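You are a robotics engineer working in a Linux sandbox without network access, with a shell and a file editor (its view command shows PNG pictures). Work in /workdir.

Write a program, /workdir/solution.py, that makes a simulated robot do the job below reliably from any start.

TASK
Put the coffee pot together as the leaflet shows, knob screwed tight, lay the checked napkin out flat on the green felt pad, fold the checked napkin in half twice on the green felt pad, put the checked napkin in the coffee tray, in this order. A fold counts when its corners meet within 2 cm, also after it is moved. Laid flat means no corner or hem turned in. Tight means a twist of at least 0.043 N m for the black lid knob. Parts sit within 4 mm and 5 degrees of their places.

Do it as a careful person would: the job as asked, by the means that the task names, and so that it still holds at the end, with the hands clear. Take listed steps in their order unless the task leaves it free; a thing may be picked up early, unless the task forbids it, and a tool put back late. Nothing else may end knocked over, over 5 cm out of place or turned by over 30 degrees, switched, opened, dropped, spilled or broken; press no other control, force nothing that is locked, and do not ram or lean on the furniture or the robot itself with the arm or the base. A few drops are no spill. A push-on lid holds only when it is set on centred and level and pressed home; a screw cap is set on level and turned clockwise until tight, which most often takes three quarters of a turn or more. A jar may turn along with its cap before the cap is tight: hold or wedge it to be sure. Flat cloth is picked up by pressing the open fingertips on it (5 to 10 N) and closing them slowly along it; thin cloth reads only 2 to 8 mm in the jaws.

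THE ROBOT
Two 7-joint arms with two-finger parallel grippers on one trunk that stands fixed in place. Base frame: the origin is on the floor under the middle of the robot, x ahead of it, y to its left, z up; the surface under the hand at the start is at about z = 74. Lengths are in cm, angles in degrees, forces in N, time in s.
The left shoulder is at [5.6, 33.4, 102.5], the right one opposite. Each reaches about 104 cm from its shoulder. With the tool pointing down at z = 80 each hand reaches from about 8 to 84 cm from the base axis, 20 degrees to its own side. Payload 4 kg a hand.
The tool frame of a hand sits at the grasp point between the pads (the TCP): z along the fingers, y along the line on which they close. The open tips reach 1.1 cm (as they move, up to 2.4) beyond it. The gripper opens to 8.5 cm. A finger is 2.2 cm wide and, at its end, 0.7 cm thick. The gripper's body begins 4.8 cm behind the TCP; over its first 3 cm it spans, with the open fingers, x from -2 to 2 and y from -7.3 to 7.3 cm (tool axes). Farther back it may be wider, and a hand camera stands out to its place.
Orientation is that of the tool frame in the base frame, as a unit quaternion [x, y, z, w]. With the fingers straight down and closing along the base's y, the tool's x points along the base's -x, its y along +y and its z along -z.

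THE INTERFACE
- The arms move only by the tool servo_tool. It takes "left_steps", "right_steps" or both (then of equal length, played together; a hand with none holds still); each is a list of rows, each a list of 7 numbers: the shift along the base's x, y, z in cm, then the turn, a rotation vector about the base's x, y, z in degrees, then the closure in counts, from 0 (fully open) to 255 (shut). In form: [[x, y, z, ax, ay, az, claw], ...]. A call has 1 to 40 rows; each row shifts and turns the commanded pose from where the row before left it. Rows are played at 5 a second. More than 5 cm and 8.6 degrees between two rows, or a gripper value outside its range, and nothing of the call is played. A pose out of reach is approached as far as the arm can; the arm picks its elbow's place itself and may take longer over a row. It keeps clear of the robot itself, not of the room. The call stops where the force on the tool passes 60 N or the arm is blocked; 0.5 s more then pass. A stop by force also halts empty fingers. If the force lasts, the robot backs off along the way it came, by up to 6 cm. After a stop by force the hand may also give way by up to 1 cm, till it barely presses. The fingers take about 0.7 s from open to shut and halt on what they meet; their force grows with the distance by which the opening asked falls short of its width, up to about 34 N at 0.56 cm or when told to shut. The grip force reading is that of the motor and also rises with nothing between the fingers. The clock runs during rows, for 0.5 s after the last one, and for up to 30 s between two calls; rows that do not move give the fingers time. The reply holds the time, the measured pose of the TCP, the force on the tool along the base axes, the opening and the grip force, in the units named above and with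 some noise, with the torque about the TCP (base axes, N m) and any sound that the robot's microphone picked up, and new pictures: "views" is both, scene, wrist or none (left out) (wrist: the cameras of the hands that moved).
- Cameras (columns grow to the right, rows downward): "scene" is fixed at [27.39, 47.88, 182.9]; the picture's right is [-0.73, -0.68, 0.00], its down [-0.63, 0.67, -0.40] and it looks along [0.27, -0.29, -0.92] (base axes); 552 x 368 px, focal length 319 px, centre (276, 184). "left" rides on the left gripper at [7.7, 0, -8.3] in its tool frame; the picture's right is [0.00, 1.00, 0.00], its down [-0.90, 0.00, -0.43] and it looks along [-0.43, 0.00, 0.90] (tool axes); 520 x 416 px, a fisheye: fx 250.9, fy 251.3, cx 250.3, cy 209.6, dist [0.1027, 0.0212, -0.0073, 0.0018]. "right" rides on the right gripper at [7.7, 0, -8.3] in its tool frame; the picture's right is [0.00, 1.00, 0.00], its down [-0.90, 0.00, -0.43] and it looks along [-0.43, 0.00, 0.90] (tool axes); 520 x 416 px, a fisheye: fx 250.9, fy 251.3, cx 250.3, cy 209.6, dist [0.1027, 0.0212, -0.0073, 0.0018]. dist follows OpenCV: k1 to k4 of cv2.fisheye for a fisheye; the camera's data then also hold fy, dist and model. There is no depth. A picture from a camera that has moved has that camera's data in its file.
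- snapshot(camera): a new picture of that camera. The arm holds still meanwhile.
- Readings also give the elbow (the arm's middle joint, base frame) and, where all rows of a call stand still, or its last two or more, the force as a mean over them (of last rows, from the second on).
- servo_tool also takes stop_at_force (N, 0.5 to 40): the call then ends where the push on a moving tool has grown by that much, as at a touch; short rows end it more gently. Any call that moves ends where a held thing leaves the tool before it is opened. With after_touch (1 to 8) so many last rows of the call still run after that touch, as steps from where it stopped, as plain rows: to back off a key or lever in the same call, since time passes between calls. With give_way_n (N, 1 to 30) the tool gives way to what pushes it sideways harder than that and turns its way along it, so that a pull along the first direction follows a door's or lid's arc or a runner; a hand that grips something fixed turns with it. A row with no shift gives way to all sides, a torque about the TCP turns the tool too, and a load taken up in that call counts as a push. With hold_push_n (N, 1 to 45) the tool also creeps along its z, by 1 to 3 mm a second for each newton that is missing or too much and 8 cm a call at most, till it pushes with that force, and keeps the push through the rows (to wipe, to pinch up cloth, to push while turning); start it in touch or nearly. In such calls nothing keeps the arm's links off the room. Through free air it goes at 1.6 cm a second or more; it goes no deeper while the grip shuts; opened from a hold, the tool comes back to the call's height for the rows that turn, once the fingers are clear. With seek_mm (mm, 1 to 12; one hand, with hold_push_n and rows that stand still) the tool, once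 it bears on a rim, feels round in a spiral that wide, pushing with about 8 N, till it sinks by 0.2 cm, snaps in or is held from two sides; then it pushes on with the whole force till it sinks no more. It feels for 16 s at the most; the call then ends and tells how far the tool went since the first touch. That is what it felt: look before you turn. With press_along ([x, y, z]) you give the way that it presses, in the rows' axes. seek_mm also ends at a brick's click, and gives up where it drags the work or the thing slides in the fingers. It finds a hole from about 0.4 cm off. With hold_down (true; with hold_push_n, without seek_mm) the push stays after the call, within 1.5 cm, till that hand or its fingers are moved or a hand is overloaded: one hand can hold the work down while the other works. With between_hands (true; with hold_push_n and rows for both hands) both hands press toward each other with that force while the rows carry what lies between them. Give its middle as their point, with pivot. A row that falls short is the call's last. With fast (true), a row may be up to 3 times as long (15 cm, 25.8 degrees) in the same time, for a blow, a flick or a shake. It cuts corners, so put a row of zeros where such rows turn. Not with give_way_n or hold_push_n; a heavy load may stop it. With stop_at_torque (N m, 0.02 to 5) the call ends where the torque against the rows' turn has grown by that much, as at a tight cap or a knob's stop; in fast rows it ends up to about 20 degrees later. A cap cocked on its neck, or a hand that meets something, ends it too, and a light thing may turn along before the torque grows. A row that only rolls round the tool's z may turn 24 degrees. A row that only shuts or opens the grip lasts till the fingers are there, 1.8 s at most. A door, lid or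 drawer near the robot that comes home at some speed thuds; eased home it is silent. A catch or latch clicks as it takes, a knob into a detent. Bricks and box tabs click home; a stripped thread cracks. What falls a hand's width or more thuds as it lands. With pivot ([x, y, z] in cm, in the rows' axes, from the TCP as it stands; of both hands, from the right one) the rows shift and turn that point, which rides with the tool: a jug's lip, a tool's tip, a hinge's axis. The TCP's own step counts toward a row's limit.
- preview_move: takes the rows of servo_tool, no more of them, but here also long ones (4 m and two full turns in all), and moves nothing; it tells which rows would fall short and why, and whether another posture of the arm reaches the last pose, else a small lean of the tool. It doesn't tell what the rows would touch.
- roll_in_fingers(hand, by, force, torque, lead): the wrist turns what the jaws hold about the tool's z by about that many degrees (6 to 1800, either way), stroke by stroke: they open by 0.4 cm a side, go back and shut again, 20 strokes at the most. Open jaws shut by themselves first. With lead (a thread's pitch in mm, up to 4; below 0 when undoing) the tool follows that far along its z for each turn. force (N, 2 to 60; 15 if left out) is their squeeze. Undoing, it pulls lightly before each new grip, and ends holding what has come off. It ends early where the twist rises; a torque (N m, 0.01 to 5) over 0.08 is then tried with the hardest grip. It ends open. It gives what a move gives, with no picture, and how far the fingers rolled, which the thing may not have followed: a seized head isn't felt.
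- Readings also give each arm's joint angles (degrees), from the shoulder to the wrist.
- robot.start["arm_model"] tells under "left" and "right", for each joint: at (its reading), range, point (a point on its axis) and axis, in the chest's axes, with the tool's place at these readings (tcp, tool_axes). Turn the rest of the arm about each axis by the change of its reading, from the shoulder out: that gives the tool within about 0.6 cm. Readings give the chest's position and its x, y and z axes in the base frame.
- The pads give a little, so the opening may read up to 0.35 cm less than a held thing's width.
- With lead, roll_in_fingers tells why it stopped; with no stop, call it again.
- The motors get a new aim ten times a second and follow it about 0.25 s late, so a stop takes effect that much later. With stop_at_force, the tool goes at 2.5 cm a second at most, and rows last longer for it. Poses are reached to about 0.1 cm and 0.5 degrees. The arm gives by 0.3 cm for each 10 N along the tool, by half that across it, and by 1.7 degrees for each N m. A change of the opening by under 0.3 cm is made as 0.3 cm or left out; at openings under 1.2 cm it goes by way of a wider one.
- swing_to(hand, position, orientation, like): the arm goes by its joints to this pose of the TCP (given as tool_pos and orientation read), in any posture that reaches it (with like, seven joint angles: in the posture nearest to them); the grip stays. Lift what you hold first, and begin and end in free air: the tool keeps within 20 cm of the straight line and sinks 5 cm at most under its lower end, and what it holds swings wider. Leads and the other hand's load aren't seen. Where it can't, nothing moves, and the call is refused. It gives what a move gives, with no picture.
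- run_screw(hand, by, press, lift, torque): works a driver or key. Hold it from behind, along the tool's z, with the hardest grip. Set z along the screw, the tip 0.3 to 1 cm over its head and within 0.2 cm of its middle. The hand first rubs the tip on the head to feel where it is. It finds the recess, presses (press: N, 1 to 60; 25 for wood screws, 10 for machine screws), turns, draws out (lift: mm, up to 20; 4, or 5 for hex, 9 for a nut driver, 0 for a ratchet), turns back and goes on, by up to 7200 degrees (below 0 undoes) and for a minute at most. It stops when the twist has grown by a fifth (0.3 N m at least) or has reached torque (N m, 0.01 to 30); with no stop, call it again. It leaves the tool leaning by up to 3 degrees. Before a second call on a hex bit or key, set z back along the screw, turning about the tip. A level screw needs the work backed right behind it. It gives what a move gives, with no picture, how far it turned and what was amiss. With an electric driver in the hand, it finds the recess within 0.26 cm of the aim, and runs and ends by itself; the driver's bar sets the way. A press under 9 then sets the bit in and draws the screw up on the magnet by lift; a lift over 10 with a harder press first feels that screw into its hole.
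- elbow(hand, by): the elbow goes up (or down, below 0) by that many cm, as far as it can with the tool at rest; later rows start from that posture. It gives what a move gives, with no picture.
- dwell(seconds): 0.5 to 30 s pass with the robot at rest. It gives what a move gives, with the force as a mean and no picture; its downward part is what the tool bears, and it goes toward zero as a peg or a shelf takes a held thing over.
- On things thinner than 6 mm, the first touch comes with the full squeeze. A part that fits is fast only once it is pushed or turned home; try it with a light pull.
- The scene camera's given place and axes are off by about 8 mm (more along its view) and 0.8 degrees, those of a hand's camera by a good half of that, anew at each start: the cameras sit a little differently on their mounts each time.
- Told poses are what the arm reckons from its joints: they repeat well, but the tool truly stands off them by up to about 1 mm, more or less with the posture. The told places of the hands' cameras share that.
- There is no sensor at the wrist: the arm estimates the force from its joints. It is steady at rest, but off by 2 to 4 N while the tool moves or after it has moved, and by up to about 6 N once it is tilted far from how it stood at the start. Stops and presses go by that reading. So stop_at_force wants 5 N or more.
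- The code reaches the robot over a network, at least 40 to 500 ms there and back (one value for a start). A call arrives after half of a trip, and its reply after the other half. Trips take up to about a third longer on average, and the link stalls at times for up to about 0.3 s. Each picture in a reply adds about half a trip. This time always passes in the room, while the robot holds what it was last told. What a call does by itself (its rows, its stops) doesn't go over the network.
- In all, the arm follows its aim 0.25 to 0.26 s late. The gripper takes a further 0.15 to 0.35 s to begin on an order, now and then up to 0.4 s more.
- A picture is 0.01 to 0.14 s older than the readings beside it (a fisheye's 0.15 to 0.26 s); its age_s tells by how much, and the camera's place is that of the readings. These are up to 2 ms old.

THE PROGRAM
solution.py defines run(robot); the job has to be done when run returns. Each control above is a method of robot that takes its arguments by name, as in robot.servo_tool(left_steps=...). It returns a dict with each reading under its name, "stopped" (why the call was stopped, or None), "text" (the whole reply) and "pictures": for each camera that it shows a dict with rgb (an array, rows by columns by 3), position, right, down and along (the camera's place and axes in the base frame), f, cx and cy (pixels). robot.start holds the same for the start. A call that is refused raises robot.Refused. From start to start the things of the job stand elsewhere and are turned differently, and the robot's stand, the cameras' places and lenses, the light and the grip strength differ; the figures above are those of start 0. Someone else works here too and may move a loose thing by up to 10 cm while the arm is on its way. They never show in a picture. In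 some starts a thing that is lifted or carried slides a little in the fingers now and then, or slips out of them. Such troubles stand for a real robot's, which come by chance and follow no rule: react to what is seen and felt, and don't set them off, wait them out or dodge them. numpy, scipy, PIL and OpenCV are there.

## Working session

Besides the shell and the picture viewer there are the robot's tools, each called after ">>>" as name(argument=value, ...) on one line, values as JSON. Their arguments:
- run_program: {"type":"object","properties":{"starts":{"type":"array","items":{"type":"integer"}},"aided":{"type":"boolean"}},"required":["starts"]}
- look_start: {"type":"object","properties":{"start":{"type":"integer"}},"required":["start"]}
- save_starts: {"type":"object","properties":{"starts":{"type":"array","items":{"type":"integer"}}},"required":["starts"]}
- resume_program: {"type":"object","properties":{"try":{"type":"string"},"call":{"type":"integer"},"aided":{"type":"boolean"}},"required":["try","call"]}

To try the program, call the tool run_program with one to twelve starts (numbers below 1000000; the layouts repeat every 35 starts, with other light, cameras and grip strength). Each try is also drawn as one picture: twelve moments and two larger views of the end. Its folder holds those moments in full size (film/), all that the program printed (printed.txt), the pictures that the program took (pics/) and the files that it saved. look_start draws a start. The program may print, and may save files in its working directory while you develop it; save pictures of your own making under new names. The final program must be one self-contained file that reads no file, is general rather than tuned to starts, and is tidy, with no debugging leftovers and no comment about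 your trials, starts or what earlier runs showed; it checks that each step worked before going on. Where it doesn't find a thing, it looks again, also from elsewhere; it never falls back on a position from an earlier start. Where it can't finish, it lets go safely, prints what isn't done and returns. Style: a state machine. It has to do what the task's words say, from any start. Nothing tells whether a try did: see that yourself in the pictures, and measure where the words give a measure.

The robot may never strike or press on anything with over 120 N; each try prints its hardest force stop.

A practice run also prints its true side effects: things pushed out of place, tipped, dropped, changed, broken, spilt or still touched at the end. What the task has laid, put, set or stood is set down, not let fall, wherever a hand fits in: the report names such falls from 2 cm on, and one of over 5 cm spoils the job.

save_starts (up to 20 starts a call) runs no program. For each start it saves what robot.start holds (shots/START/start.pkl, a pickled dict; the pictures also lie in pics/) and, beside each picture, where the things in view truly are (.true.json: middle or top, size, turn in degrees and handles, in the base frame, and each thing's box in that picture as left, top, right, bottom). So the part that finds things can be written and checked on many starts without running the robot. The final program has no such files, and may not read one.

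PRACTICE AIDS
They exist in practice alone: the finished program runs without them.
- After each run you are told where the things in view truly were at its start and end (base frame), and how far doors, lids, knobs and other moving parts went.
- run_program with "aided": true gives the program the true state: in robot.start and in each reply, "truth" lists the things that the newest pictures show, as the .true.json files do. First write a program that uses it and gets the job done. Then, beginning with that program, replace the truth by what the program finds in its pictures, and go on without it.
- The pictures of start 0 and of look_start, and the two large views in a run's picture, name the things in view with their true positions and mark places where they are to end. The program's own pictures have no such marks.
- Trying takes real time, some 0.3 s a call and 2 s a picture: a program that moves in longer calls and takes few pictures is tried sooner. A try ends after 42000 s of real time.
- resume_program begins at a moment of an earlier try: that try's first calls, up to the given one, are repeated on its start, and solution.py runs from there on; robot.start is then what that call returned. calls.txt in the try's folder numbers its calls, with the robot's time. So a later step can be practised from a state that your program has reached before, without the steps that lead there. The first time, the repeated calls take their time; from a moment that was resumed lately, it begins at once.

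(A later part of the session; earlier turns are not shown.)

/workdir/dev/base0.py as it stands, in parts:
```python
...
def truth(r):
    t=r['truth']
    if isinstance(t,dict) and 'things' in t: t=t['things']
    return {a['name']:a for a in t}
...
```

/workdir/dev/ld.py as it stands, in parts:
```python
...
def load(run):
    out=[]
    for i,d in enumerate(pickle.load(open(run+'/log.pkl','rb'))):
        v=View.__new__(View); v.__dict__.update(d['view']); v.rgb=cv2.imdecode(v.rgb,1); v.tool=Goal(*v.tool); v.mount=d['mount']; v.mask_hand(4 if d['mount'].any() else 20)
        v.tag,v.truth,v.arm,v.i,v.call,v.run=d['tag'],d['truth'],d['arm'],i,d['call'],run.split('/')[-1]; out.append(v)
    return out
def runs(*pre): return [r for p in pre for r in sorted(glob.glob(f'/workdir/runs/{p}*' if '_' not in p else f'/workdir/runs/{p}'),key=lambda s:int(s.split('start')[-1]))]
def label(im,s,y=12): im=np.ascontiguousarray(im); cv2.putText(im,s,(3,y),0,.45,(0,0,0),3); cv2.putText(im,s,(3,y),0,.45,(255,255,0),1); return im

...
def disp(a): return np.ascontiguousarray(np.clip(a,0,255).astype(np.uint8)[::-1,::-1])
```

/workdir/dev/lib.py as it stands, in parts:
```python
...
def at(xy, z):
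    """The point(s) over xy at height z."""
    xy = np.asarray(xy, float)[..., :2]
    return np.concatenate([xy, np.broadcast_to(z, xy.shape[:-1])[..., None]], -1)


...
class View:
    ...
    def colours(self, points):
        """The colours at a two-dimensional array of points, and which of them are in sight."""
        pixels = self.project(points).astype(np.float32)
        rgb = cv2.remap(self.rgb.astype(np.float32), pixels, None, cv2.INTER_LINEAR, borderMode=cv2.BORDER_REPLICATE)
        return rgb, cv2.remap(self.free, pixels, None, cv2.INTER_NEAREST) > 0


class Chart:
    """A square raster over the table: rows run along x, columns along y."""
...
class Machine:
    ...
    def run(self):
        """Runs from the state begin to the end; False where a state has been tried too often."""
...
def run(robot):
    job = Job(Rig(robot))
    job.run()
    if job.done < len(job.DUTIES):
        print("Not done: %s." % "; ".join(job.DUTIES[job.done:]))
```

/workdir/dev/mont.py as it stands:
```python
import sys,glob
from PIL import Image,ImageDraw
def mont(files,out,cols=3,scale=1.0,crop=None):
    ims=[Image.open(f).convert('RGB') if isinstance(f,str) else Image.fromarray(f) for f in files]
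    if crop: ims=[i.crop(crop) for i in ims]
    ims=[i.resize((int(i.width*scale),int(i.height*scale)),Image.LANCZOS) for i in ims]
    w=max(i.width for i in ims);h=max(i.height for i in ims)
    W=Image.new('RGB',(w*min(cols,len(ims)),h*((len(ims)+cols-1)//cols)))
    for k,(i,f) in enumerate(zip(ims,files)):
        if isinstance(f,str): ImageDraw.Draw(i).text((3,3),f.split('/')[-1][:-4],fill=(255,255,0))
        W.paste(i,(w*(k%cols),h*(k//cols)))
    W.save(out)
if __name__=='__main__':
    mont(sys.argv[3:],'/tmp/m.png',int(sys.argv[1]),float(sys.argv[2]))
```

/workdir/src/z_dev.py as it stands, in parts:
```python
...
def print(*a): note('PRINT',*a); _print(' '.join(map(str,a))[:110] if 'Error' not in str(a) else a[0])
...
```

```bash
cd /workdir; cat src/f_cloth.py src/n_cloth.py
```

```text
# ---------------------------------------------------------------- seeing the napkin

SIDE, CHECK, STRIPE = 31.2, 3.9, 1.1
CURLED = 0.6  # so much of a corner's tip is missing from the outline where it does not lie flat
HALO = 0.25  # by which the light cloth outshines the dark felt around it

# A point of the outline: the bearing from it into the cloth, how much it looks like a corner of the napkin
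# (0 to 1), and how many of that corner's two hems are striped.
Tip = namedtuple("Tip", "place inward likeness stripes")


class Quadrangle(namedtuple("Quadrangle", "corners hems missing waviness")):
    """Corners, anticlockwise from the near right one; side lengths; how much of each corner's tip is not
    seen; and how far the outline strays from the sides."""

    @property
    def centre(self):
        return self.corners.mean(0)

    @property
    def middles(self):
        return (self.corners + np.roll(self.corners, -1, 0)) / 2

    @property
    def yaw(self):
        return float(wrap(bearing(np.roll(self.corners, -1, 0) - self.corners), 90).mean())


def cloth_mask(chart, rgb, seen, on_pad):
    """The cells that hang together with the napkin's red stripes and are neither felt nor wood."""
    rgb = chart.blur(rgb, 0.12)
    red, light = redness(rgb), lightness(rgb)
    stripes = seen & (red - chart.blur(red, 0.9) > 0.012) & (red > np.median(red[seen & ~on_pad]) + 0.03)
    stripes &= largest(chart.depth(~stripes) < 1.7)
    if stripes.sum() * chart.cell ** 2 < 12:
        return np.zeros_like(seen)
    away = chart.depth(~stripes)
    felt = on_pad & (greenness(rgb) > 0.5 * np.percentile(np.r_[greenness(rgb)[on_pad & seen], 0.2], 90))
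    labels = np.full(seen.shape, cv2.GC_PR_BGD, np.uint8)
    labels[chart.depth(away < 2.2) > 1.9] = cv2.GC_PR_FGD
    labels[chart.depth(away < 2.0) > 2.6] = cv2.GC_FGD
    labels[(away > 5.5) | felt | ~seen] = cv2.GC_BGD
    features = np.clip(np.stack([60 * light - 150, 110 + 600 * yellowness(rgb), 110 + 400 * red], -1), 0, 255)
    cv2.grabCut(features.astype(np.uint8), labels, None, None, None, 3, cv2.GC_INIT_WITH_MASK)
    on_wood = (labels % 2 == 1) & ((away < 1) | (light > np.percentile(light[stripes], 20) - 0.2))
    mask = np.where(on_pad, seen & ~felt & (away < 5.5), on_wood)
    return ndimage.binary_fill_holes(largest(chart.blur(mask, 0.22) > 0.5))


class Cloth:
    """The napkin as one picture shows it from above."""

    def __init__(self, view, centre, room):
        self.view = view
        self.chart = chart = Chart(centre, 34, 0.15)
        rgb, seen = view.colours(at(chart.xy, PAD_TOP + 0.1))
        self.mask = self.pick_out(rgb, seen, room)
        if not self.mask.any():
            raise Trouble("the napkin is not in sight")
        self.red = redness(rgb)
        self.cells = chart.xy[self.mask]
        self.area, self.centre = len(self.cells) * chart.cell ** 2, self.cells.mean(0)
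        self.outline = chart.xy[self.mask & (chart.depth(self.mask) < 1.2 * chart.cell)]
        self.whole = chart.read(chart.depth(seen), self.outline).min() > 0.5

    def pick_out(self, rgb, seen, room):
        chart, pad = self.chart, room.pad
        x, y = np.moveaxis(chart.xy - pad.centre, -1, 0)
        table = (x > -pad.size[0] / 2 - 2) & ((x < 24) | (y < -14))
        clear = (np.abs(room.tray.beyond(chart.xy)) > 1.2) & (chart.depth(chart.blur(blueness(rgb), 0.4) < 0.2) > 1.0)
        return cloth_mask(chart, rgb, seen & table & clear, pad.beyond(chart.xy) < -0.3)

    def tips(self):
        """The points of the outline, sharpest first."""
        reach = 3.0
        disc = norm(Chart((0, 0), reach, self.chart.cell).xy) < reach
        angles = 360 * self.chart.read(cv2.filter2D(self.mask.astype(np.float32), -1, disc / disc.sum()), self.outline)
        tips = []
        while angles.min() < 155:
            place = self.outline[np.argmin(angles)]
            tips.append(self.match_corner(place, bearing(self.cells[norm(self.cells - place) < 5.5].mean(0) - place)))
            angles[norm(self.outline - place) < 3.5] = 360
        return tips

    def match_corner(self, place, inward):
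        """Lays the pattern of each of the napkin's corners, with its two hems, over this point of the outline."""
        cell, before, size, play = 0.25, 4, 42, 12
        along = (np.arange(size) - before + 0.5) * cell
        u, v = np.meshgrid(along, along, indexing="ij")
        body = (np.minimum(u, v) > 0.2) & (u + v > 3)
        hems = np.sign(np.minimum(u, v)) * (np.abs(np.abs(np.minimum(u, v)) - 0.65) < 0.35) * (u + v > 3)
        lines = [(along % CHECK < STRIPE) if striped else (along % CHECK > CHECK - STRIPE) for striped in (0, 1)]
        wide = (np.moveaxis(np.indices((size + play + 6,) * 2), 0, -1) - before - play + 0.5) * cell
        red = np.where(self.mask, np.clip(self.red, *np.percentile(self.red[self.mask], [20, 95])),
                       np.median(self.red[self.mask]))
        best = Tip(place, float(inward), 0.0, 0)
        for angle in inward + np.arange(-24, 25, 3):
            points = place + wide @ heading(np.array([angle - 45, angle + 45]))
            edges = cv2.matchTemplate(self.chart.read(self.mask, points), np.float32(hems / (hems > 0).sum()), cv2.TM_CCORR)
            patch = self.chart.read(red, points)
            for first, second in itertools.product((0, 1), (0, 1)):
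                pattern = np.float32(lines[first][:, None] + 1.0) * np.float32(lines[second] + 1.0)
                match = cv2.matchTemplate(patch, pattern, cv2.TM_CCOEFF_NORMED, mask=body.astype(np.uint8))
                likeness = float((np.nan_to_num(match, posinf=0) * np.maximum(edges, 0)).max())
                if likeness > best.likeness:
                    best = best._replace(likeness=likeness, stripes=first + second)
        return best

    def quadrangle(self):
        """Where the outline's four sides meet if they are drawn on straight, and how the outline departs from them."""
        corners = Rectangle.around(self.outline).corners
        for band in (3.5, 1.5, 0.8):
            corners = np.array([self.meeting_point(corners[k], corners[[k - 1, (k + 1) % 4]], band) for k in range(4)])
        hems = np.roll(corners, -1, 0) - corners
        offsets = self.outline[:, None] - corners
        off_hem = np.abs(np.einsum("nkd,kd->nk", offsets, heading(bearing(hems) + 90))).min(1)
        between = norm(offsets).min(1) > 4.5
        corners += np.sqrt(2) * HALO * unit(corners.mean(0) - corners)
        return Quadrangle(corners, norm(hems) - 2 * HALO, norm(offsets).min(0), off_hem[between].max(initial=0))

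    def meeting_point(self, corner, neighbours, band):
        normals, levels = [], []
        for span in neighbours - corner:
            axes = heading(bearing(span) + np.array([0, 90]))
            along, aside = ((self.outline - corner) @ axes.T).T
            near = (along > 0.11 * norm(span)) & (along < 5 + 0.3 * norm(span)) & (np.abs(aside) < band)
            if near.sum() < 12:
                return corner
            slope, offset = np.polyfit(along[near], aside[near], 1)
            normals.append(axes[1] - slope * axes[0])
            levels.append(normals[-1] @ corner + offset)
        return np.linalg.lstsq(normals, levels)[0]


class StowedCloth(Cloth):
    """So much of the napkin as lies within the tray, where all else is yellow wood."""

    def pick_out(self, rgb, seen, room):
        through_rim = self.view.on_plane(self.view.project(at(self.chart.xy, TRAY_FLOOR)), TRAY_RIM)
        inside = room.tray.beyond(through_rim) < -0.1
        yellow = self.chart.blur(yellowness(rgb), 0.12)
        pale = seen & inside & (yellow < np.percentile(yellow[inside], [25, 75]).mean())
        return ndimage.binary_fill_holes(largest(self.chart.blur(pale, 0.15) > 0.5))


def find_again(before, after, place, expected, reach, turned=0.0, half=5.0):
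    """Where the cloth around a place has got to in a later view, by its pattern and its hems, and how alike it looks."""
    def pattern(view, frame, size):
        local = Chart((0, 0), size, cell).xy
        red = redness(view.colours(at(frame.place(local), place[2]))[0])
        check = red[np.abs(local).max(-1) < CHECK / 2]
        return np.float32(np.clip((red - check.mean()) / (check.std() + 1e-4), -1.6, 1.6))

    cell, there = 0.1, Rectangle(expected, turned, None)
    match = cv2.matchTemplate(pattern(after, there, half + reach), pattern(before, Rectangle(place[:2], 0, None), half), cv2.TM_CCOEFF_NORMED)
    shift, likeness = Chart((0, 0), reach, cell).peak(match)
    if not turned: note("drift", shift, likeness)
    return there.place(shift * (likeness > 0.4)), likeness


# ---------------------------------------------------------------- handling the napkin

# A pinch of cloth: the middle between the fingertips, the bearing along which they close, their opening, the roll
# that sets the finger behind that bearing a little lower, and how far the wrist is to turn afterward.
Nip = namedtuple("Nip", "place across gap roll rotation", defaults=(0.0, 0.0))


def fingertips_at(point, axes, gap):
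    """The goal that has the middle between the fingertips over the point, and their edges at its height."""
    return Goal(point - tip_length(gap) * axes[:, 2] + np.abs(axes[2, :2]) @ [1.1, 0.5] * UP, axes, gap)


def holds_cloth(arm):
    return arm.asked_gap == SHUT and 0.05 < arm.gap < 1.5


class ClothWork(Machine):
    """The moves that the machines which handle the napkin share."""

    def __init__(self, rig):
        super().__init__(rig)
        self.pad = rig.room.pad
        self.lookouts = itertools.cycle([self.pad.centre, self.room.tray.centre, *self.pad.place([(-5, -32), (-8, 20)])])

    def ease(self, arm, goal):
        """How well a goal suits the arm; below zero it is out of reach or too near something."""
        camera = (goal.pos + WRIST_AND_CAMERA @ goal.axes.T)[:, 2].min() - PAD_TOP
        return min(arm.slack(goal), self.room.clearance(arm.outline(goal)) - 1.0, camera - 1.0, 2.0)

    def holding_goal(self, arm, tips, yaw, lean=(0, 0)):
        """The goal with the fingertips there that suits the arm, and leans as nearly as it can by lean."""
        changes = [np.zeros(2)] + [tilt * heading(way) for tilt in (12, 24, 36, 48) for way in range(0, 360, 45)]
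        goals = [(norm(change), fingertips_at(tips, attitude(yaw, lean + change), SHUT)) for change in changes]
        return max(goals, key=lambda option: self.ease(arm, option[1]) - option[0] / 30)[1]

    def hover(self, goals):
        for arm in sorted(goals, key=lambda arm: norm(arm.pos[:2] - self.pad.centre)):
            self.rig.travel(arm, arm.within_reach(goals[arm]._replace(pos=goals[arm].pos + 6 * UP)))

    def check_hold(self, arms):
        if not all(map(holds_cloth, arms)):
            raise Trouble("the fingers do not hold the cloth")

    def bear(self, paths, **options):
        """Carries the cloth along {arm: goals}. Cloth that settles in the jaws stops the robot, so it sets out again."""
        for _ in range(4):
            stopped = self.rig.move(paths, **options)
            if not stopped:
                return
            if max(norm(arm.force) for arm in paths) > 12:
                break
            paths = {arm: path[int(np.argmin([norm(goal.pos - arm.pos) for goal in path])):] for arm, path in paths.items()}
            paths = {arm: path[-min(map(len, paths.values())):] for arm, path in paths.items()}
        raise Trouble(stopped)

    def release(self, arms):
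        """Opens the fingers, with the lower one staying where it is, and draws them back."""
        paths = {}
        for arm in arms:
            opened = arm.pos + 1.3 * arm.axes[2, 1] * arm.axes[:, 1]
            clear = opened - 4.5 * arm.axes[:, 2]
            paths[arm] = [arm.within_reach(Goal(pos, arm.axes, 2.8)) for pos in [opened] * 4 + [clear, clear + 3 * UP]]
        self.bear(paths, step=1.0)

    def shove(self, poses, touches, gap=SHUT, yaw=0):
        """Slides the cloth through the poses (x, y, yaw), pressing lightly at {arm: place on the cloth}."""
        frames = [Rectangle(pose[:2], pose[2], None) for ends in itertools.pairwise(poses) for pose in np.linspace(*ends, 4)]
        paths = {arm: [fingertips_at(at(frame.place(touch), PAD_TOP + 0.25), attitude(frame.yaw + yaw), gap) for frame in frames]
                 for arm, touch in touches.items()}
        self.hover({arm: path[0] for arm, path in paths.items()})
        self.rig.move({arm: [Goal(path[0].pos + UP), path[0]] for arm, path in paths.items()})
        self.rig.move({arm: [path[0]] * 2 + path for arm, path in paths.items()}, step=1.0, hold_push_n=7)
        self.rig.move({arm: [Goal(arm.pos + 5 * UP)] for arm in paths})

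    def view_napkin(self):
        self.park(self.rig.left)
        lean = np.interp(self.room.napkin[0], [64, 88], [8, 30])
        return self.rig.look(self.rig.right, viewpoint(at(self.room.napkin - [4, 0], PAD_TOP), 42, 0, (lean, 0)))

    def look_at_cloth(self):
        """Looks where the napkin is expected, and from there on until all of it is in the picture."""
        for _ in range(4):
            view = self.view_napkin()
            try:
                cloth = Cloth(view, self.room.napkin, self.room)
            except Trouble:
                self.room.napkin = next(self.lookouts)
                continue
            astray, self.room.napkin = norm(cloth.centre - self.room.napkin), cloth.centre
            if astray < (15 if cloth.whole else 4):
                return cloth
        raise Trouble("the napkin is not in sight")

    def abandon(self):
        """Sets down whatever cloth is still held before it lets go."""
        holders = [arm for arm in self.rig.arms if holds_cloth(arm) and arm.pos[2] > PAD_TOP + 8]
        for height in range(5, 25, 3) if holders else ():
            onto_table = max(self.pad.centre[0] - 8 - min(arm.pos[0] for arm in holders), 0)
            goals = {arm: arm.goal._replace(pos=at(arm.pos[:2] + [onto_table, 0], PAD_TOP + height)) for arm in holders}
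            if all(self.ease(arm, goal) > 0 for arm, goal in goals.items()):
                self.rig.move({arm: [goal] for arm, goal in goals.items()}, step=2)
                break
        super().abandon()

    def recover(self):
        self.abandon()
        for arm in self.rig.arms:
            self.park(arm)
        return self.begin


class Spreading(ClothWork):
    """Lifts the napkin by ever better points and lays it out again, until it lies flat on the pad."""

    patience = 36

    def __init__(self, rig):
        super().__init__(rig)
        self.home = self.pad.place([-1, -1.2])
        self.cloth = self.shape = self.plan = None
        self.misses = self.strokes = 0
        self.areas = []
        self.chance = np.random.default_rng(0)

    def nip_at(self, tip):
        """A pinch of the very tip, with one finger beside the cloth; after a miss, askew or with both fingers on it."""
        inside, skew, gap, roll = ((1.6, 0, 4.6, 2.5), (1.5, 25, 5, 2), (1.5, -25, 5, 2), (4, 45, 4, 0))[self.misses % 4]
        return Nip(tip.place + inside * heading(tip.inward + skew * (roll > 0)), tip.inward + skew, gap, roll)

    def worth(self, one, other):
        """How good two tips are to lift the napkin by: best are the two ends of one hem."""
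        span = other.place - one.place
        beside = np.mean((self.cloth.cells - one.place) @ heading(bearing(span) + 90) > 0)
        beside = min(beside, 1 - beside)
        if not 17 < norm(span) < 38 or beside > 0.3:
            return -np.inf
        corners = np.clip((np.array([one.likeness, other.likeness]) - 0.3) / 0.45, 0, 1)
        one_hem = corners.min() * (abs(one.stripes - other.stripes) == 1)
        return (corners.sum() + 0.5 * one_hem - 1.5 * beside + min(norm(span), 30) / 30 + 0.3 * abs(unit(span)[1])
                - (one.place[0] + other.place[0]) / 400 + 0.2 * max(self.misses - 1, 0) * self.chance.normal())

    def pinch_options(self, arm, nip):
        """(merit, goal) for each way in which the arm can make the nip."""
        ground = min(self.room.ground(nip.place + out * heading(nip.across)) for out in (-2.5, 2.5))
        for yaw, tilt in itertools.product((nip.across - 90, nip.across + 90), range(-36, 37, 12)):
            lean = tilt * heading(nip.across - 90) + nip.roll * heading(nip.across)
            goal = fingertips_at(at(nip.place, ground + 0.05), attitude(yaw, lean), nip.gap)
            ease = min(arm.slack(goal._replace(pos=goal.pos + 3 * UP)), self.ease(arm, goal))
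            wound = abs(arm.unwound(yaw, nip.place) + nip.rotation + 15 * arm.side)
            if ease > 0:
                yield ease - abs(tilt) / 6 - max(wound - 100, 0) / 15, goal

    def plan_pinch(self, nips):
        """The easiest {arm: goal} for the pinches {arm: nip}; None if there is none."""
        plans = []
        for choice in itertools.product(*(self.pinch_options(arm, nip) for arm, nip in nips.items())):
            merits, goals = zip(*choice)
            plans.append((sum(merits), dict(zip(nips, goals))))
        return next((goals for _, goals in sorted(plans, key=lambda plan: -plan[0]) if room_between(goals) > 1), None)

    def plan_lay(self, one, other):
        """The pinches of two tips, and how far each hand then turns for the napkin to trail toward the robot."""
        for left, right in sorted(((one, other), (other, one)), key=lambda pair: -pair[0].place[1]):
            swing = wrap(90 - bearing(left.place - right.place))
            turned_over = (self.cloth.centre - right.place) @ heading(-swing) > 0
            nips = {self.rig.left: self.nip_at(left), self.rig.right: self.nip_at(right)}
            rotations = {arm: swing - turned_over * np.clip(2 * wrap(nip.across + swing), -80, 80) for arm, nip in nips.items()}
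            nips = {arm: nip._replace(rotation=rotations[arm]) for arm, nip in nips.items()}
            if abs(swing) < 115 and (goals := self.plan_pinch(nips)):
                note("plan", swing, turned_over)
                return goals, rotations
        return None

    def pinch(self, goals):
        """Presses the open fingertips on the cloth at {arm: goal}, shuts them slowly and lifts a little."""
        self.misses += 1
        self.hover(goals)
        self.rig.move({arm: [goal._replace(pos=goal.pos + UP), goal] for arm, goal in goals.items()})
        for share in (0.35, 0.0):
            rows = {arm: [[0.0, 0.0, -0.001 * bool(k), 0.0, 0.0, 0.0, counts(np.interp(k, [0, 5], [arm.gap, share * goal.gap]))]
                          for k in range(8)] for arm, goal in goals.items()}
            self.rig.play(rows, hold_push_n=7)
        self.bear({arm: [Goal(goal.pos + 3 * UP)] for arm, goal in goals.items()}, step=1.5)
        note("pinched", [arm.gap for arm in goals], "variant", self.misses - 1)
        self.check_hold(goals)

    # The states.

    def begin(self):
        return self.assess

    def assess(self):
        self.cloth = cloth = self.look_at_cloth()
        self.shape = shape = cloth.quadrangle()
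        note("CLOTH area", cloth.area, "open", TRUTH.get("checked napkin", {}).get("lies_open"), shape.hems, shape.missing, shape.waviness, TRUTH.get("checked napkin", {}).get("own_corners"))
        if np.abs(shape.hems - SIDE).max() < 1.5 and shape.waviness < 1.6 and shape.missing.max() < 3.5:
            astray = norm(shape.centre - self.home) > 1 or abs(shape.yaw) > 2
            if abs(shape.yaw) > 5 or (astray and self.pad.beyond(shape.corners).max() > -1.3):
                return self.square_up
            if shape.missing.max() < (0.8 + 0.1 * self.visits["smooth"] if self.strokes else CURLED) and shape.waviness < 1.0:
                return None
            if shape.missing.max() >= CURLED and self.strokes < 2:
                return self.smooth
        self.strokes = 0
        self.areas.append(cloth.area)
        stuck = len(self.areas) > 3 and max(self.areas[-3:]) < min(self.areas[-4] + 40, 0.7 * SIDE ** 2)
        if cloth.area > 0.31 * SIDE ** 2 and not stuck:
            pairs = [(self.worth(*pair), pair) for pair in itertools.combinations(cloth.tips(), 2)]
            for worth, pair in sorted(pairs, key=lambda option: -option[0]):
                self.plan = np.isfinite(worth) and self.plan_lay(*pair)
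                if self.plan:
                    note("PAIR", min(t.likeness for t in pair) > .55, *pair)
                    return self.lay_by_two
        self.areas.clear()
        return self.lay_by_one

    def lay_by_one(self):
        """Hangs the napkin from one tip, which undoes its tangles, and draws it out along the pad."""
        arm, middle = self.rig.right, self.cloth.centre
        tips = sorted(self.cloth.tips(), key=lambda tip: -max(tip.likeness, 0.5) + (self.misses > 1) * self.chance.normal())
        nips = [self.nip_at(tip)._replace(rotation=wrap(-90 - tip.inward, 180)) for tip in tips]
        for nip in nips + [Nip(middle, bearing(arm.outward(middle)) + 90, 6)]:
            if goals := self.plan_pinch({arm: nip}):
                break
        else:
            raise Trouble("no part of the napkin is within reach")
        note("ONE", Tip(nip.place - 1.6 * heading(nip.across), float(nip.across), 0.0, 0))
        self.pinch(goals)
        yaw = yaw_and_lean(arm.axes)[0] + nip.rotation
        end = at(self.pad.centre + [-3, 14], PAD_TOP + 1)
        way = [at(nip.place, PAD_TOP + 36), end + [0, -45, 46], end + [0, -22, 23], end]
        self.bear({arm: [self.holding_goal(arm, point, yaw) for point in way[:2]]}, rest=3)
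        self.check_hold([arm])
        self.bear({arm: [self.holding_goal(arm, point, yaw) for point in way[2:]]}, step=3.5)
        self.release([arm])
        self.misses = 0
        self.room.napkin = end[:2] + [0, -18]
        return self.assess

    def lay_by_two(self):
        """Hangs the napkin from two tips, pulls it taut, and draws it onto the pad over the table's edge."""
        def abreast(*stations):
            middle = self.pad.centre + [0, min(14.7 - width / 2, -0.7)]
            return {arm: [self.holding_goal(arm, at(middle + [x, arm.side * width / 2], PAD_TOP + z), yaws[arm])
                          for x, z in stations] for arm in goals}

        rig, (goals, rotations) = self.rig, self.plan
        self.pinch(goals)
        self.room.napkin = self.pad.centre
        yaws = {arm: arm.unwound(yaw_and_lean(arm.axes)[0], arm.pos) for arm in goals}
        between = (rig.left.pos + rig.right.pos) / 2
        width = max(norm(rig.left.fingertips - rig.right.fingertips) - 2, 17)
        self.bear({arm: [arm.within_reach(Goal(at(0.95 * arm.pos + 0.05 * between, PAD_TOP + 14), arm.axes))] for arm in goals})
        self.check_hold(goals)
        yaws = {arm: np.clip(yaw + rotations[arm] + 15 * arm.side, -135, 135) - 15 * arm.side for arm, yaw in yaws.items()}
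        self.bear(abreast((-8, 37)), rest=2)
        self.check_hold(goals)
        rig.move({rig.right: [Goal(rig.right.pos + [0, width - 42, 0])]}, step=0.4, stop_at_force=7)
        width = min(norm(rig.left.fingertips - rig.right.fingertips) - 0.6, 35)
        note("STRETCH", width + 0.6, rig.left.force, rig.right.force)
        self.check_hold(goals)
        self.bear(abreast((TABLE_EDGE - 4, 36), (TABLE_EDGE - 4, 19)), step=3, rest=3)
        self.bear(abreast((-8, 7), (3, 4), (8, 2.5), (13.5, 1)), step=2.5)
        self.release(goals)
        self.misses = 0
        return self.assess

    def square_up(self):
        """Presses lightly with both hands, and so slides the napkin straight and to the middle of the pad."""
        self.shove([[*self.shape.centre, self.shape.yaw], [*self.home, self.pad.yaw]],
                   {arm: [0, 10 * arm.side] for arm in self.rig.arms})
        self.room.napkin = self.pad.centre
        return self.assess

    def smooth(self):
        """Strokes the curled corners out toward their tips, just high enough not to drag the cloth."""
        for arm, ends in ((self.rig.left, (2, 3)), (self.rig.right, (0, 1))):
            for corner in (self.shape.corners[k] for k in ends if self.shape.missing[k] >= CURLED):
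                self.park(self.rig.other(arm))
                inward = unit(self.shape.centre - corner)
                goal = self.holding_goal(arm, at(corner, PAD_TOP), wrap(bearing(inward) + 90, 180))
                path = [goal._replace(pos=goal.pos + at(inside * inward, height))
                        for inside, height in ((7, 1.5), (7, 0.35), (3, 0.35), (0, 0.25), (-1.5, 0.25), (-1.5, 3))]
                self.hover({arm: path[1]})
                self.rig.move({arm: path}, step=1.2)
        self.strokes += 1
        return self.assess
```

```bash
cd /workdir; cat src/o_fold.py; cat dev/x_full.py dev/x_cloth.py; cat dev/ld.py dev/t_as.py
```

```text
NEAR, FAR = [3, 0], [2, 1]  # the left and right corners of a Quadrangle's ends
JAWS_OUT = 1.2  # from the table's edge to the middle of the jaws
CREEP = ((0.1, 0.3), (0.35, 0.0))  # by which the upper layers of each fold go on, ahead and to the left, as they settle


def side_goal(arm, tips, lean, flip, gap=SHUT, toe=0.0):
    """The goal with the fingertips there, pointing inward from the arm's own side.

    flip rolls the jaws away from the robot, and toe turns the fingers away from it.
    """
    axes = turn(UP * arm.side * toe) @ attitude(arm.side * flip, (0, -arm.side * lean))
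    return Goal(tips - tip_length(gap) * axes[:, 2], axes, gap)


def carried(points, marks, moved):
    """Where two points go when the two marks that they belong to are moved."""
    return Rectangle(moved, bearing(moved[0] - moved[1]) - bearing(marks[0] - marks[1]), None).place(points - marks)


class EdgeWork(ClothWork):
    """Slides the napkin's near end just over the table's edge, where the jaws can take its corners by their faces.

    The napkin has been folded so many times. Its end overhangs by so much, and the fingertips reach in by bite.
    """

    patience = 16
    folds, bite = 0, 2.3

    def __init__(self, rig, leeway):
        super().__init__(rig)
        self.hands, self.leeway = rig.arms, leeway
        self.cloth = self.shape = self.ends = None
        self.turned = self.folds == 0

    @property
    def length(self):
        return SIDE / 2 if self.folds == 2 else SIDE

    @property
    def overhang(self):
        """More layers need more of it, and droop less. After a miss it is varied."""
        return (1.1, 1.7, 2.2)[self.folds] + (0, 0.35, -0.35)[self.visits["recover"] % 3]

    @property
    def piece(self):
        """The Rectangle that stands on the near corners."""
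        left, right = self.ends
        yaw = float(wrap(bearing(left - right) - 90))
        return Rectangle((left + right + self.length * heading(yaw)) / 2, yaw, np.array([self.length, norm(left - right)]))

    def measure(self):
        self.cloth = self.look_at_cloth()
        self.shape = self.cloth.quadrangle()
        self.ends = self.shape.corners[NEAR]

    def check_size(self, folds, lengthwise):
        report("FOLD%d" % folds, self.shape)
        wanted = SIDE / np.array([(1, 1), (1, 2) if lengthwise else (2, 1), (2, 2)][folds])
        if np.abs(self.shape.hems - np.tile(wanted * 1.015, 2)).max() > 1.5 or self.shape.waviness > 2:
            raise Spoilt("the napkin does not lie as it should after %d folds" % folds)

    def follow(self, views, end, expected, reach):
        """Where the two corners of one end have got to since the piece was measured, by the pattern near them."""
        corners = self.shape.corners[end]
        marks = Rectangle(corners, self.shape.yaw, None).place(np.array([(8, 4), (-4, 4), (-4, -4), (8, -4)])[end])
        moved = [find_again(self.cloth.view, view, at(mark, PAD_TOP + 0.12 * 2 ** self.folds), guess, reach)[0]
                 for view, mark, guess in zip(views, marks, carried(marks, corners, expected))]
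        return carried(corners, marks, np.array(moved))

    def slide(self, *poses):
        """Moves the piece through the poses: folded by the spread fingers of one hand, whole by two hands at its leading end."""
        if self.folds:
            self.shove(poses, {self.rig.right: [0.5, 0]}, 8.4, -90 * (self.folds == 1))
        else:
            lead = 8 if poses[-1][0] > poses[0][0] + 1 else -8
            self.shove(poses, {arm: [lead, 10 * arm.side] for arm in self.rig.arms})
        self.room.napkin = np.array(poses[-1][:2])

    def at_edge(self, *stations):
        """Paths that take the lower fingertips through the stations.

        A station is: out from the table's edge, in from the cloth's side, height, gap and toe.
        """
        def goal(arm, side, out, inside, height, gap, toe):
            lower = side_goal(arm, at(self.pad.place([TABLE_EDGE - out, side - arm.side * inside]), TABLE + height), 55, 0, gap, toe)
            return lower._replace(pos=lower.pos + arm.side * gap / 2 * lower.axes[:, 1])

        sides = dict(zip(self.rig.arms, (self.ends - self.pad.centre) @ self.pad.axes[1]))
        return {arm: [goal(arm, sides[arm], *station) for station in stations] for arm in self.hands}

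    # The states.

    def begin(self):
        return self.assess

    def assess(self):
        self.measure()
        if self.turned and self.pad.beyond(self.ends).max() > 0:
            return self.draw_back
        self.check_size(self.folds, self.turned)
        return self.slide_to_edge if self.turned else self.quarter_turn

    def draw_back(self):
        self.slide(*([*self.shape.centre + ahead * self.pad.axes[0], self.shape.yaw] for ahead in (0, 7)))
        return self.assess

    def quarter_turn(self):
        """Turns the piece clockwise, which brings its loose corners to the near right."""
        middle = self.pad.place([-0.5, -0.5])
        self.slide([*self.shape.centre, self.shape.yaw + 90], [*middle, 80], [*middle, -2])
        self.turned = True
        return self.assess

    def slide_to_edge(self):
        centre = self.pad.place([TABLE_EDGE - self.overhang + self.length / 2, (-2.6, -7, -5)[self.folds]])
        ready = Rectangle(centre, self.pad.yaw, self.piece.size)
        for _ in range(3):
            self.slide(*([*piece.centre, piece.yaw] for piece in (self.piece, ready)))
            views = [self.view_napkin()] * 2
            far = self.follow(views, FAR, ready.corners[FAR], 5)
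            self.ends = self.follow(views, NEAR, carried(self.shape.corners[NEAR], self.shape.corners[FAR], far), 1.7)
            note("astray", self.ends - ready.corners[NEAR], self.ends, NAP())
            if (np.abs(self.ends - ready.corners[NEAR]) < [0.6 if self.folds else 0.3, 1.5]).all():
                return self.grip_end
        return self.assess

    def grip_end(self):
        """The lower fingers come up the table's face under the drooping corners, and stroke them outward."""
        rig, droop = self.rig, self.overhang + 0.5
        for arm, (goal,) in self.at_edge((-2, -8, 21, 7.5, 4)).items():
            rig.swing(arm, goal)
        rig.go(self.at_edge((0, -1.8, 3, 7.5, 4)))
        rig.go(self.at_edge((1.9, -1.8, 1, 7.5, 8), (1.7, -1.8, -droop, 7.5, 10), (JAWS_OUT, 3.6, -2.5 - droop, 7.5, 10)), step=1.2, rest=1)
        both(rig, "in", self.hands)
        rig.go(self.at_edge((JAWS_OUT, self.bite + 0.4, -1.6, 6, 6), (JAWS_OUT, self.bite, 0, 2.2, 2)), step=0.3, rest=2)
        both(rig, "up", self.hands)
        for arm, path in reversed(self.at_edge((JAWS_OUT, self.bite, 0, SHUT, 2)).items()):
            rig.go({arm: path}, step=0.6, rest=4)
        both(rig, "shut", self.hands)
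        self.check_hold(self.hands)
        return self.carry


class Folding(EdgeWork):
    """Halves the napkin by turning its near end over onto its far end."""

    def __init__(self, rig, leeway, folds):
        self.folds = folds
        super().__init__(rig, leeway)

    def over_piece(self, far, *stations, inside=EdgeWork.bite, gap=SHUT):
        """Paths that take the near corners through the stations (back from the far corners, height, flip, most lean).

        Where the two ends differ in width, the loose corners of a folded piece, on the right, are the ones to meet.
        """
        left, right = far
        half = self.piece.size[1] / 2
        end = Rectangle(right + half * unit(left - right) if self.folds else (left + right) / 2, bearing(left - right) - 90, None)
        spare = dict(zip(self.hands, TABLE_EDGE - JAWS_OUT - (self.ends - self.pad.centre) @ self.pad.axes[0]))

        def goal(arm, back, height, flip, most):
            tips = at(end.place([-back - spare[arm], arm.side * (half - inside)]) - CREEP[self.folds], PAD_TOP + height)
            options = []
            for lean, short in sorted(itertools.product(range(most, -15, -5), range(0, 60, 10)), key=lambda way: way[1] - way[0]):
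                wide = side_goal(arm, tips + [0, arm.side * (inside + 0.5), 0], lean, flip - short)
                options.append((min(self.ease(arm, wide), 90 - arm.posture(wide)[6]), lean, flip - short))
                if options[-1][0] > 0.2:
                    break
            return side_goal(arm, tips, *max(options)[1:], gap)

        return {arm: [goal(arm, *station) for station in stations] for arm in self.hands}

    # The states.

    def carry(self):
        """The jaws roll with the slope of the cloth, lest it pleat behind them.

        Lifting draws the far end nearer, so on the way down the cameras look where that has come to rest.
        """
        rig, trail = self.rig, (22.3, 20.9)[self.folds]
        far = self.ends + (self.overhang + trail - (2.8, 1)[self.folds]) * self.pad.axes[0]
        self.bear(self.over_piece(far, (trail + 0.5, 5, 20, 60), (trail, 17, 70, 75), (17, 15.2, 90, 75), (13, 13.8, 102, 75),
                                  (9.5, 12.3, 114, 75), (8, 11.4, 140, 60)), step=1.5, rest=2)
        far = self.follow([rig.picture(arm) for arm in rig.arms], FAR, far, 1.9)
        note("TRIAL top", np.array(far), NAP())
        self.room.napkin = np.mean(far, 0) - SIDE / 4 * self.pad.axes[0]
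        self.bear(self.over_piece(far, (6, 9.7, 127, 75), (3.3, 6.6, 140, 72), (1.6, 4.2, 152, 66), (0, 1.2, 172, 56)), step=1.0, rest=1)
        both(rig, "down", self.hands)
        self.release(self.hands)
        both(rig, "out", self.hands)
        rig.move(self.over_piece(far, (12, 22, 100, 45), inside=-4, gap=2.8))
        for arm in rig.arms:
            rig.swing(arm, self.rest_goal(arm))
        return self.check

    def check(self):
        """Layers that miss each other make the piece too long, or leave a step in its corner."""
        self.measure()
        self.check_size(self.folds + 1, False)
        excess = self.shape.hems[::2 - self.folds].max() - SIDE / 2 - (0.85, 1.25)[self.folds]
        step = self.shape.missing[FAR[self.folds:]].max() - (1.3, 0.68)[self.folds]
        if max(excess, step) > self.leeway:
            raise Spoilt("the corners of the fold do not meet")


class Stowing(EdgeWork):
    """Holds the napkin's four corners together and tows it by them: over the table, over the rim and into the tray."""

    folds, bite = 2, 2.8

    def __init__(self, rig, leeway):
        super().__init__(rig, leeway)
        self.arm = rig.right
        self.hands = [self.arm]
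        self.onward = None

    def towing_goal(self, tips, way, most):
        """The goal for towing that way. The jaws lean ahead as far as they can, lest the held corners hang back over the rest."""
        yaw = min(way + 140, bearing(self.arm.outward(tips)) + 160)
        options = []
        for ahead, aside in sorted(itertools.product(range(most, -30, -5), range(0, 45, 5)), key=lambda lean: abs(lean[1] - 20) / 4 - lean[0]):
            goal = fingertips_at(tips, attitude(yaw, ahead * heading(yaw + 90) - aside * heading(yaw)), SHUT)
            options.append((self.ease(self.arm, goal), goal))
            if options[-1][0] > 0.3:
                break
        return max(options, key=lambda option: option[0])[1]

    def tow_path(self):
        """Goals that swing the napkin round, draw it along a curve into the tray, and lower its corners there.

        The napkin cuts the bend, so the curve ends a little wide of the tray's middle.
        """
        tray, start, onward = self.room.tray, self.piece.centre, self.onward
        end = tray.centre + np.interp(onward, [15, 60], [0.3, 2.0]) * heading(-45)
        controls = np.array([start, start + 10 * heading(-50), end - 22 * heading(onward), end])
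        shares = np.linspace(0, 1, 200)[:, None]
        curve = np.array([1, 3, 3, 1]) * shares ** np.arange(4) * (1 - shares) ** np.arange(3, -1, -1) @ controls
        middles, ways = np.r_[[start] * 3, curve[19::15]], np.r_[-110, -85, -60, bearing(np.diff(curve, axis=0))[18::15]]
        path = []
        for count, (middle, way) in enumerate(zip(middles, ways)):
            tips = middle + np.interp(count, [10, 15], [9, 5.5]) * heading(way)
            height = np.interp(tray.beyond(tips), [4, 14], [np.interp(count, [12, 15], [8.5, 5.5]), 2.5])
            path.append(self.towing_goal(at(tips, TABLE + height), way, max(50 - 5 * count, 20)))
        return path + [self.towing_goal(at(tips + 1.5 * heading(onward), TRAY_FLOOR + 1), onward, 20)]

    # The states.

    def begin(self):
        return self.assess if self.sight_tray(self.room.tray.centre + self.search_shift("begin")) else self.begin

    def carry(self):
        """Brings the left hand's camera to where it keeps the tray in sight."""
        self.rig.travel(self.rig.left, Goal(at(self.pad.place([-4, 12]), TABLE + 47), attitude(45, (25, -25)), OPEN))
        self.onward = wrap(self.room.tray.yaw, 90) + 40
        self.turned = False
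        self.bear({self.arm: self.tow_path()[:9]}, step=1.5, rest=1)
        return self.tow

    def tow(self):
        """Goes on by a few stations toward where the tray is now; over the last few the arm hides it."""
        arm, before = self.arm, self.room.tray
        tray = find_tray(self.rig.picture(self.rig.left), before.centre, self.pad, 12)
        if tray and norm(tray.centre - before.centre) > 1.5:
            self.room.tray = tray
            self.onward += wrap(tray.yaw - before.yaw, 90)
        *path, last, _ = self.tow_path()
        ahead = [goal for goal in path if norm(goal.pos - last.pos) < norm(arm.pos - last.pos) - 2] + [last]
        arriving = len(ahead) < 6
        self.bear({arm: [Goal(at(arm.pos, max(arm.pos[2], ahead[0].pos[2])))] + ahead[:5 if arriving else 3]}, step=1.5, rest=2)
        self.check_hold([arm])
        return self.lay_down if arriving else self.tow

    def lay_down(self):
        arm, onward = self.arm, self.onward
        watch(self.rig, "towed")
        self.bear({arm: self.tow_path()[-1:]}, step=0.8)
        watch(self.rig, "low")
        outward = unit(heading(onward) + heading(yaw_and_lean(arm.axes)[0] - 90))
        sweep = [(0, 0.3)] * 4 + [(2.5, 0.3), (4, 3), (3, 9)]
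        self.bear({arm: [arm.within_reach(Goal(arm.pos + at(ahead * outward, up), arm.axes, 2.0)) for ahead, up in sweep]}, step=0.8)
        return self.check

    def check(self):
        view = self.view_tray(self.room.tray.centre)
        self.room.tray = tray = find_tray(view, self.room.tray.centre, self.pad, 12, 0.6) or self.room.tray
        cloth = StowedCloth(view, tray.centre, self.room)
        shape = cloth.quadrangle()
        step = shape.missing[np.argmax(shape.corners @ heading(self.onward))]
        likeness = max(find_again(self.cloth.view, view, at(self.shape.centre, TRAY_FLOOR + 0.5), cloth.centre, 2.5, turned, 6)[1]
                       for turned in range(120, 240, 2))
        c = NAP(); note("TRAY", likeness, norm(c[:, None] - c).max(), c, cloth.area, step, (cloth.centre - tray.centre) @ tray.axes.T, Rectangle.around(cloth.outline))
        if not 0.86 < cloth.area / (SIDE / 2) ** 2 < 1.2 or likeness < 0.75 or step > 1.1 + self.leeway:
            raise Spoilt("the napkin does not lie folded in the tray")

PICS=1
_sp=Job.spread
def spread(self): keep(self.rig); return _sp(self)
Job.spread=spread; Job.patience=3

PICS=1
def fake_pot(rig):
    t=TRUTH['blue enamel pot']; c=np.array(t['centre'][:2])
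    rig.room.posts['pot']=[(c,5.5,86.),(c,4.6,94),(c,1.5,97)]+[(c+o*heading(t['yaw']),1.5,86.) for o in(-8.7,-6.5,6.5,8.7)]
def assemble(self):
    fake_pot(self.rig); keep(self.rig); return self.spread
Job.assemble=assemble; Job.patience=1; Spreading.patience=18; EdgeWork.patience=9
import pickle,glob,sys
sys.path.insert(0,'/workdir/dev')
import builtins; builtins.note=lambda *a:None
from lib import *
import lib
from mont import mont
np.set_printoptions(precision=2,suppress=True,linewidth=200)
def load(run):
    out=[]
    for i,d in enumerate(pickle.load(open(run+'/log.pkl','rb'))):
        v=View.__new__(View); v.__dict__.update(d['view']); v.rgb=cv2.imdecode(v.rgb,1); v.tool=Goal(*v.tool); v.mount=d['mount']; v.mask_hand(4 if d['mount'].any() else 20)
        v.tag,v.truth,v.arm,v.i,v.call,v.run=d['tag'],d['truth'],d['arm'],i,d['call'],run.split('/')[-1]; out.append(v)
    return out
def runs(*pre): return [r for p in pre for r in sorted(glob.glob(f'/workdir/runs/{p}*' if '_' not in p else f'/workdir/runs/{p}'),key=lambda s:int(s.split('start')[-1]))]
def label(im,s,y=12): im=np.ascontiguousarray(im); cv2.putText(im,s,(3,y),0,.45,(0,0,0),3); cv2.putText(im,s,(3,y),0,.45,(255,255,0),1); return im

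def loadcal(run):
    V=load(run); M=pickle.load(open('/workdir/dev/mounts.pkl','rb'))
    for v in V:
        if not v.mount.any(): v.remount(M[run.split('start')[-1],v.arm][0]); v.mask_hand(4)
    return V
def disp(a): return np.ascontiguousarray(np.clip(a,0,255).astype(np.uint8)[::-1,::-1])
import re,sys,glob
for p in sys.argv[1:]:
  for f in sorted(glob.glob(f'/workdir/runs/{p}*/log.txt'),key=lambda s:int(s.split('start')[1].split('/')[0])):
    o=[];on=False
    for l in open(f):
        if 'STATE assemble' in l: on=True
        if 'STATE spread' in l: o.append('DONE'); break
        if not on: continue
        if m:=re.search(r'STATE (survey|draw_pot|set_aside|screw|stand_up|turn_over|withdraw)',l): o.append(m[1][:4].upper())
        if m:=re.search(r'\] gripped (?:\w+ )?([a-z]+) ',l): o.append(m[1][:4])
        if (m:=re.search(r'\] slid ([-\d.]+)',l)) and float(m[1])>.3 and o[-1] in('cham','siev'): o.append('slid'+m[1][:3])
        if (m:=re.search(r'\] held .*\[(.*)\]',l)) and float(m[1].split()[3])>2: o.append('tilt'+m[1].split()[3])
        if (m:=re.search(r'\] short ([-\d.]+)',l)) and float(m[1])>.25: o.append('sh'+m[1][:3])
        if (m:=re.search(r'\] risen ([\d.]+) ([\d.]+)',l)): o.append(f'r{m[1][1:]}/{m[2][1:]}')
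        if '] atop' in l: o.append('NOTIN')
        if 'left the tool' in l and 'PRINT' not in l: o.append('SLIP@%.0f'%(eval(re.search(r'\|l (\[.*?\])',l)[1])[2]-74))
        elif m:=re.search(r'PRINT (.*)',l): o.append('<'+(m[1][:50] if 'not where' not in m[1] else 'moved')+'>')
    print(f.split('/')[-2].replace('_start','/').ljust(8),' '.join(o))
```

```bash
cd /workdir/dev; grep -h TOPPLED ../runs/100_start12[24]/log.txt | cut -c1-600; cat > t_tmp.py <<'E'
from ld import *
ims=[]
for r in runs('100'):
    for v in load(r):
        if v.tag in('near knob','near filter chamber'):
            t=v.truth['black lid knob' if 'knob' in v.tag else 'filter chamber']
            if t['tilt']<5: continue
            R=2.5 if 'knob' in v.tag else 8
            ch=Chart(t['centre'],R,R/150); rgb,_=v.colours(at(ch.xy,t['centre'][2])); ims.append(label(disp(rgb*(1.5 if 'knob' in v.tag else 1))[:300,:300],v.run[9:]+' %.0f'%t['tilt']))
for v in load('/workdir/runs/096_start78')[-12:-8]:
    ims.append(cv2.resize(v.rgb[:,52:-52],(300,300)))
print(v.truth['filter chamber'])
mont(ims,'o.png',4,1)
E
python3 t_tmp.py
```

```text
[86|76] TOPPLED filter chamber -66.98 {'name': 'filter chamber', 'centre': [46.9, 47.1, 79.3], 'size': [9.2, 9.2, 8.0], 'yaw': 53.0, 'tilt': 60, 'foot_top_z': [72.3, 86.2]}
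[111|101] TOPPLED tamper -54.69 {'name': 'coffee tamper', 'centre': [67.2, 44.8, 76.7], 'size': [6.6, 6.6, 5.5], 'yaw': -14.0, 'tilt': 0, 'foot_top_z': [74.0, 79.5]}
[136|125] TOPPLED knob -78.19 {'name': 'black lid knob', 'centre': [57.0, 55.2, 75.3], 'size': [2.6, 2.6, 2.3], 'yaw': 22.0, 'tilt': 90, 'foot_top_z': [73.6, 77.0]}
[90|84] TOPPLED filter chamber 75.80 {'name': 'filter chamber', 'centre': [54.4, 26.7, 79.7], 'size': [9.2, 9.2, 8.0], 'yaw': -36.0, 'tilt': 60, 'foot_top_z': [72.1, 87.3]}
[116|109] TOPPLED tamper -54.15 {'name': 'coffee tamper', 'centre': [50.5, 49.8, 76.7], 'size': [6.6, 6.6, 5.5], 'yaw': -113.0, 'tilt': 0, 'foot_top_z': [74.0, 79.5]}
[138|129] TOPPLED knob -56.83 {'name': 'black lid knob', 'centre': [56.5, 62.2, 75.1], 'size': [2.6, 2.6, 2.3], 'yaw': -21.0, 'tilt': 180, 'foot_top_z': [74.0, 76.3]}
{'name': 'filter chamber', 'centre': [64.6, 45.9, 78.5], 'size': [9.2, 9.2, 8.0], 'yaw': 176.0, 'tilt': 92, 'foot_top_z': [71.9, 85.1]}
```

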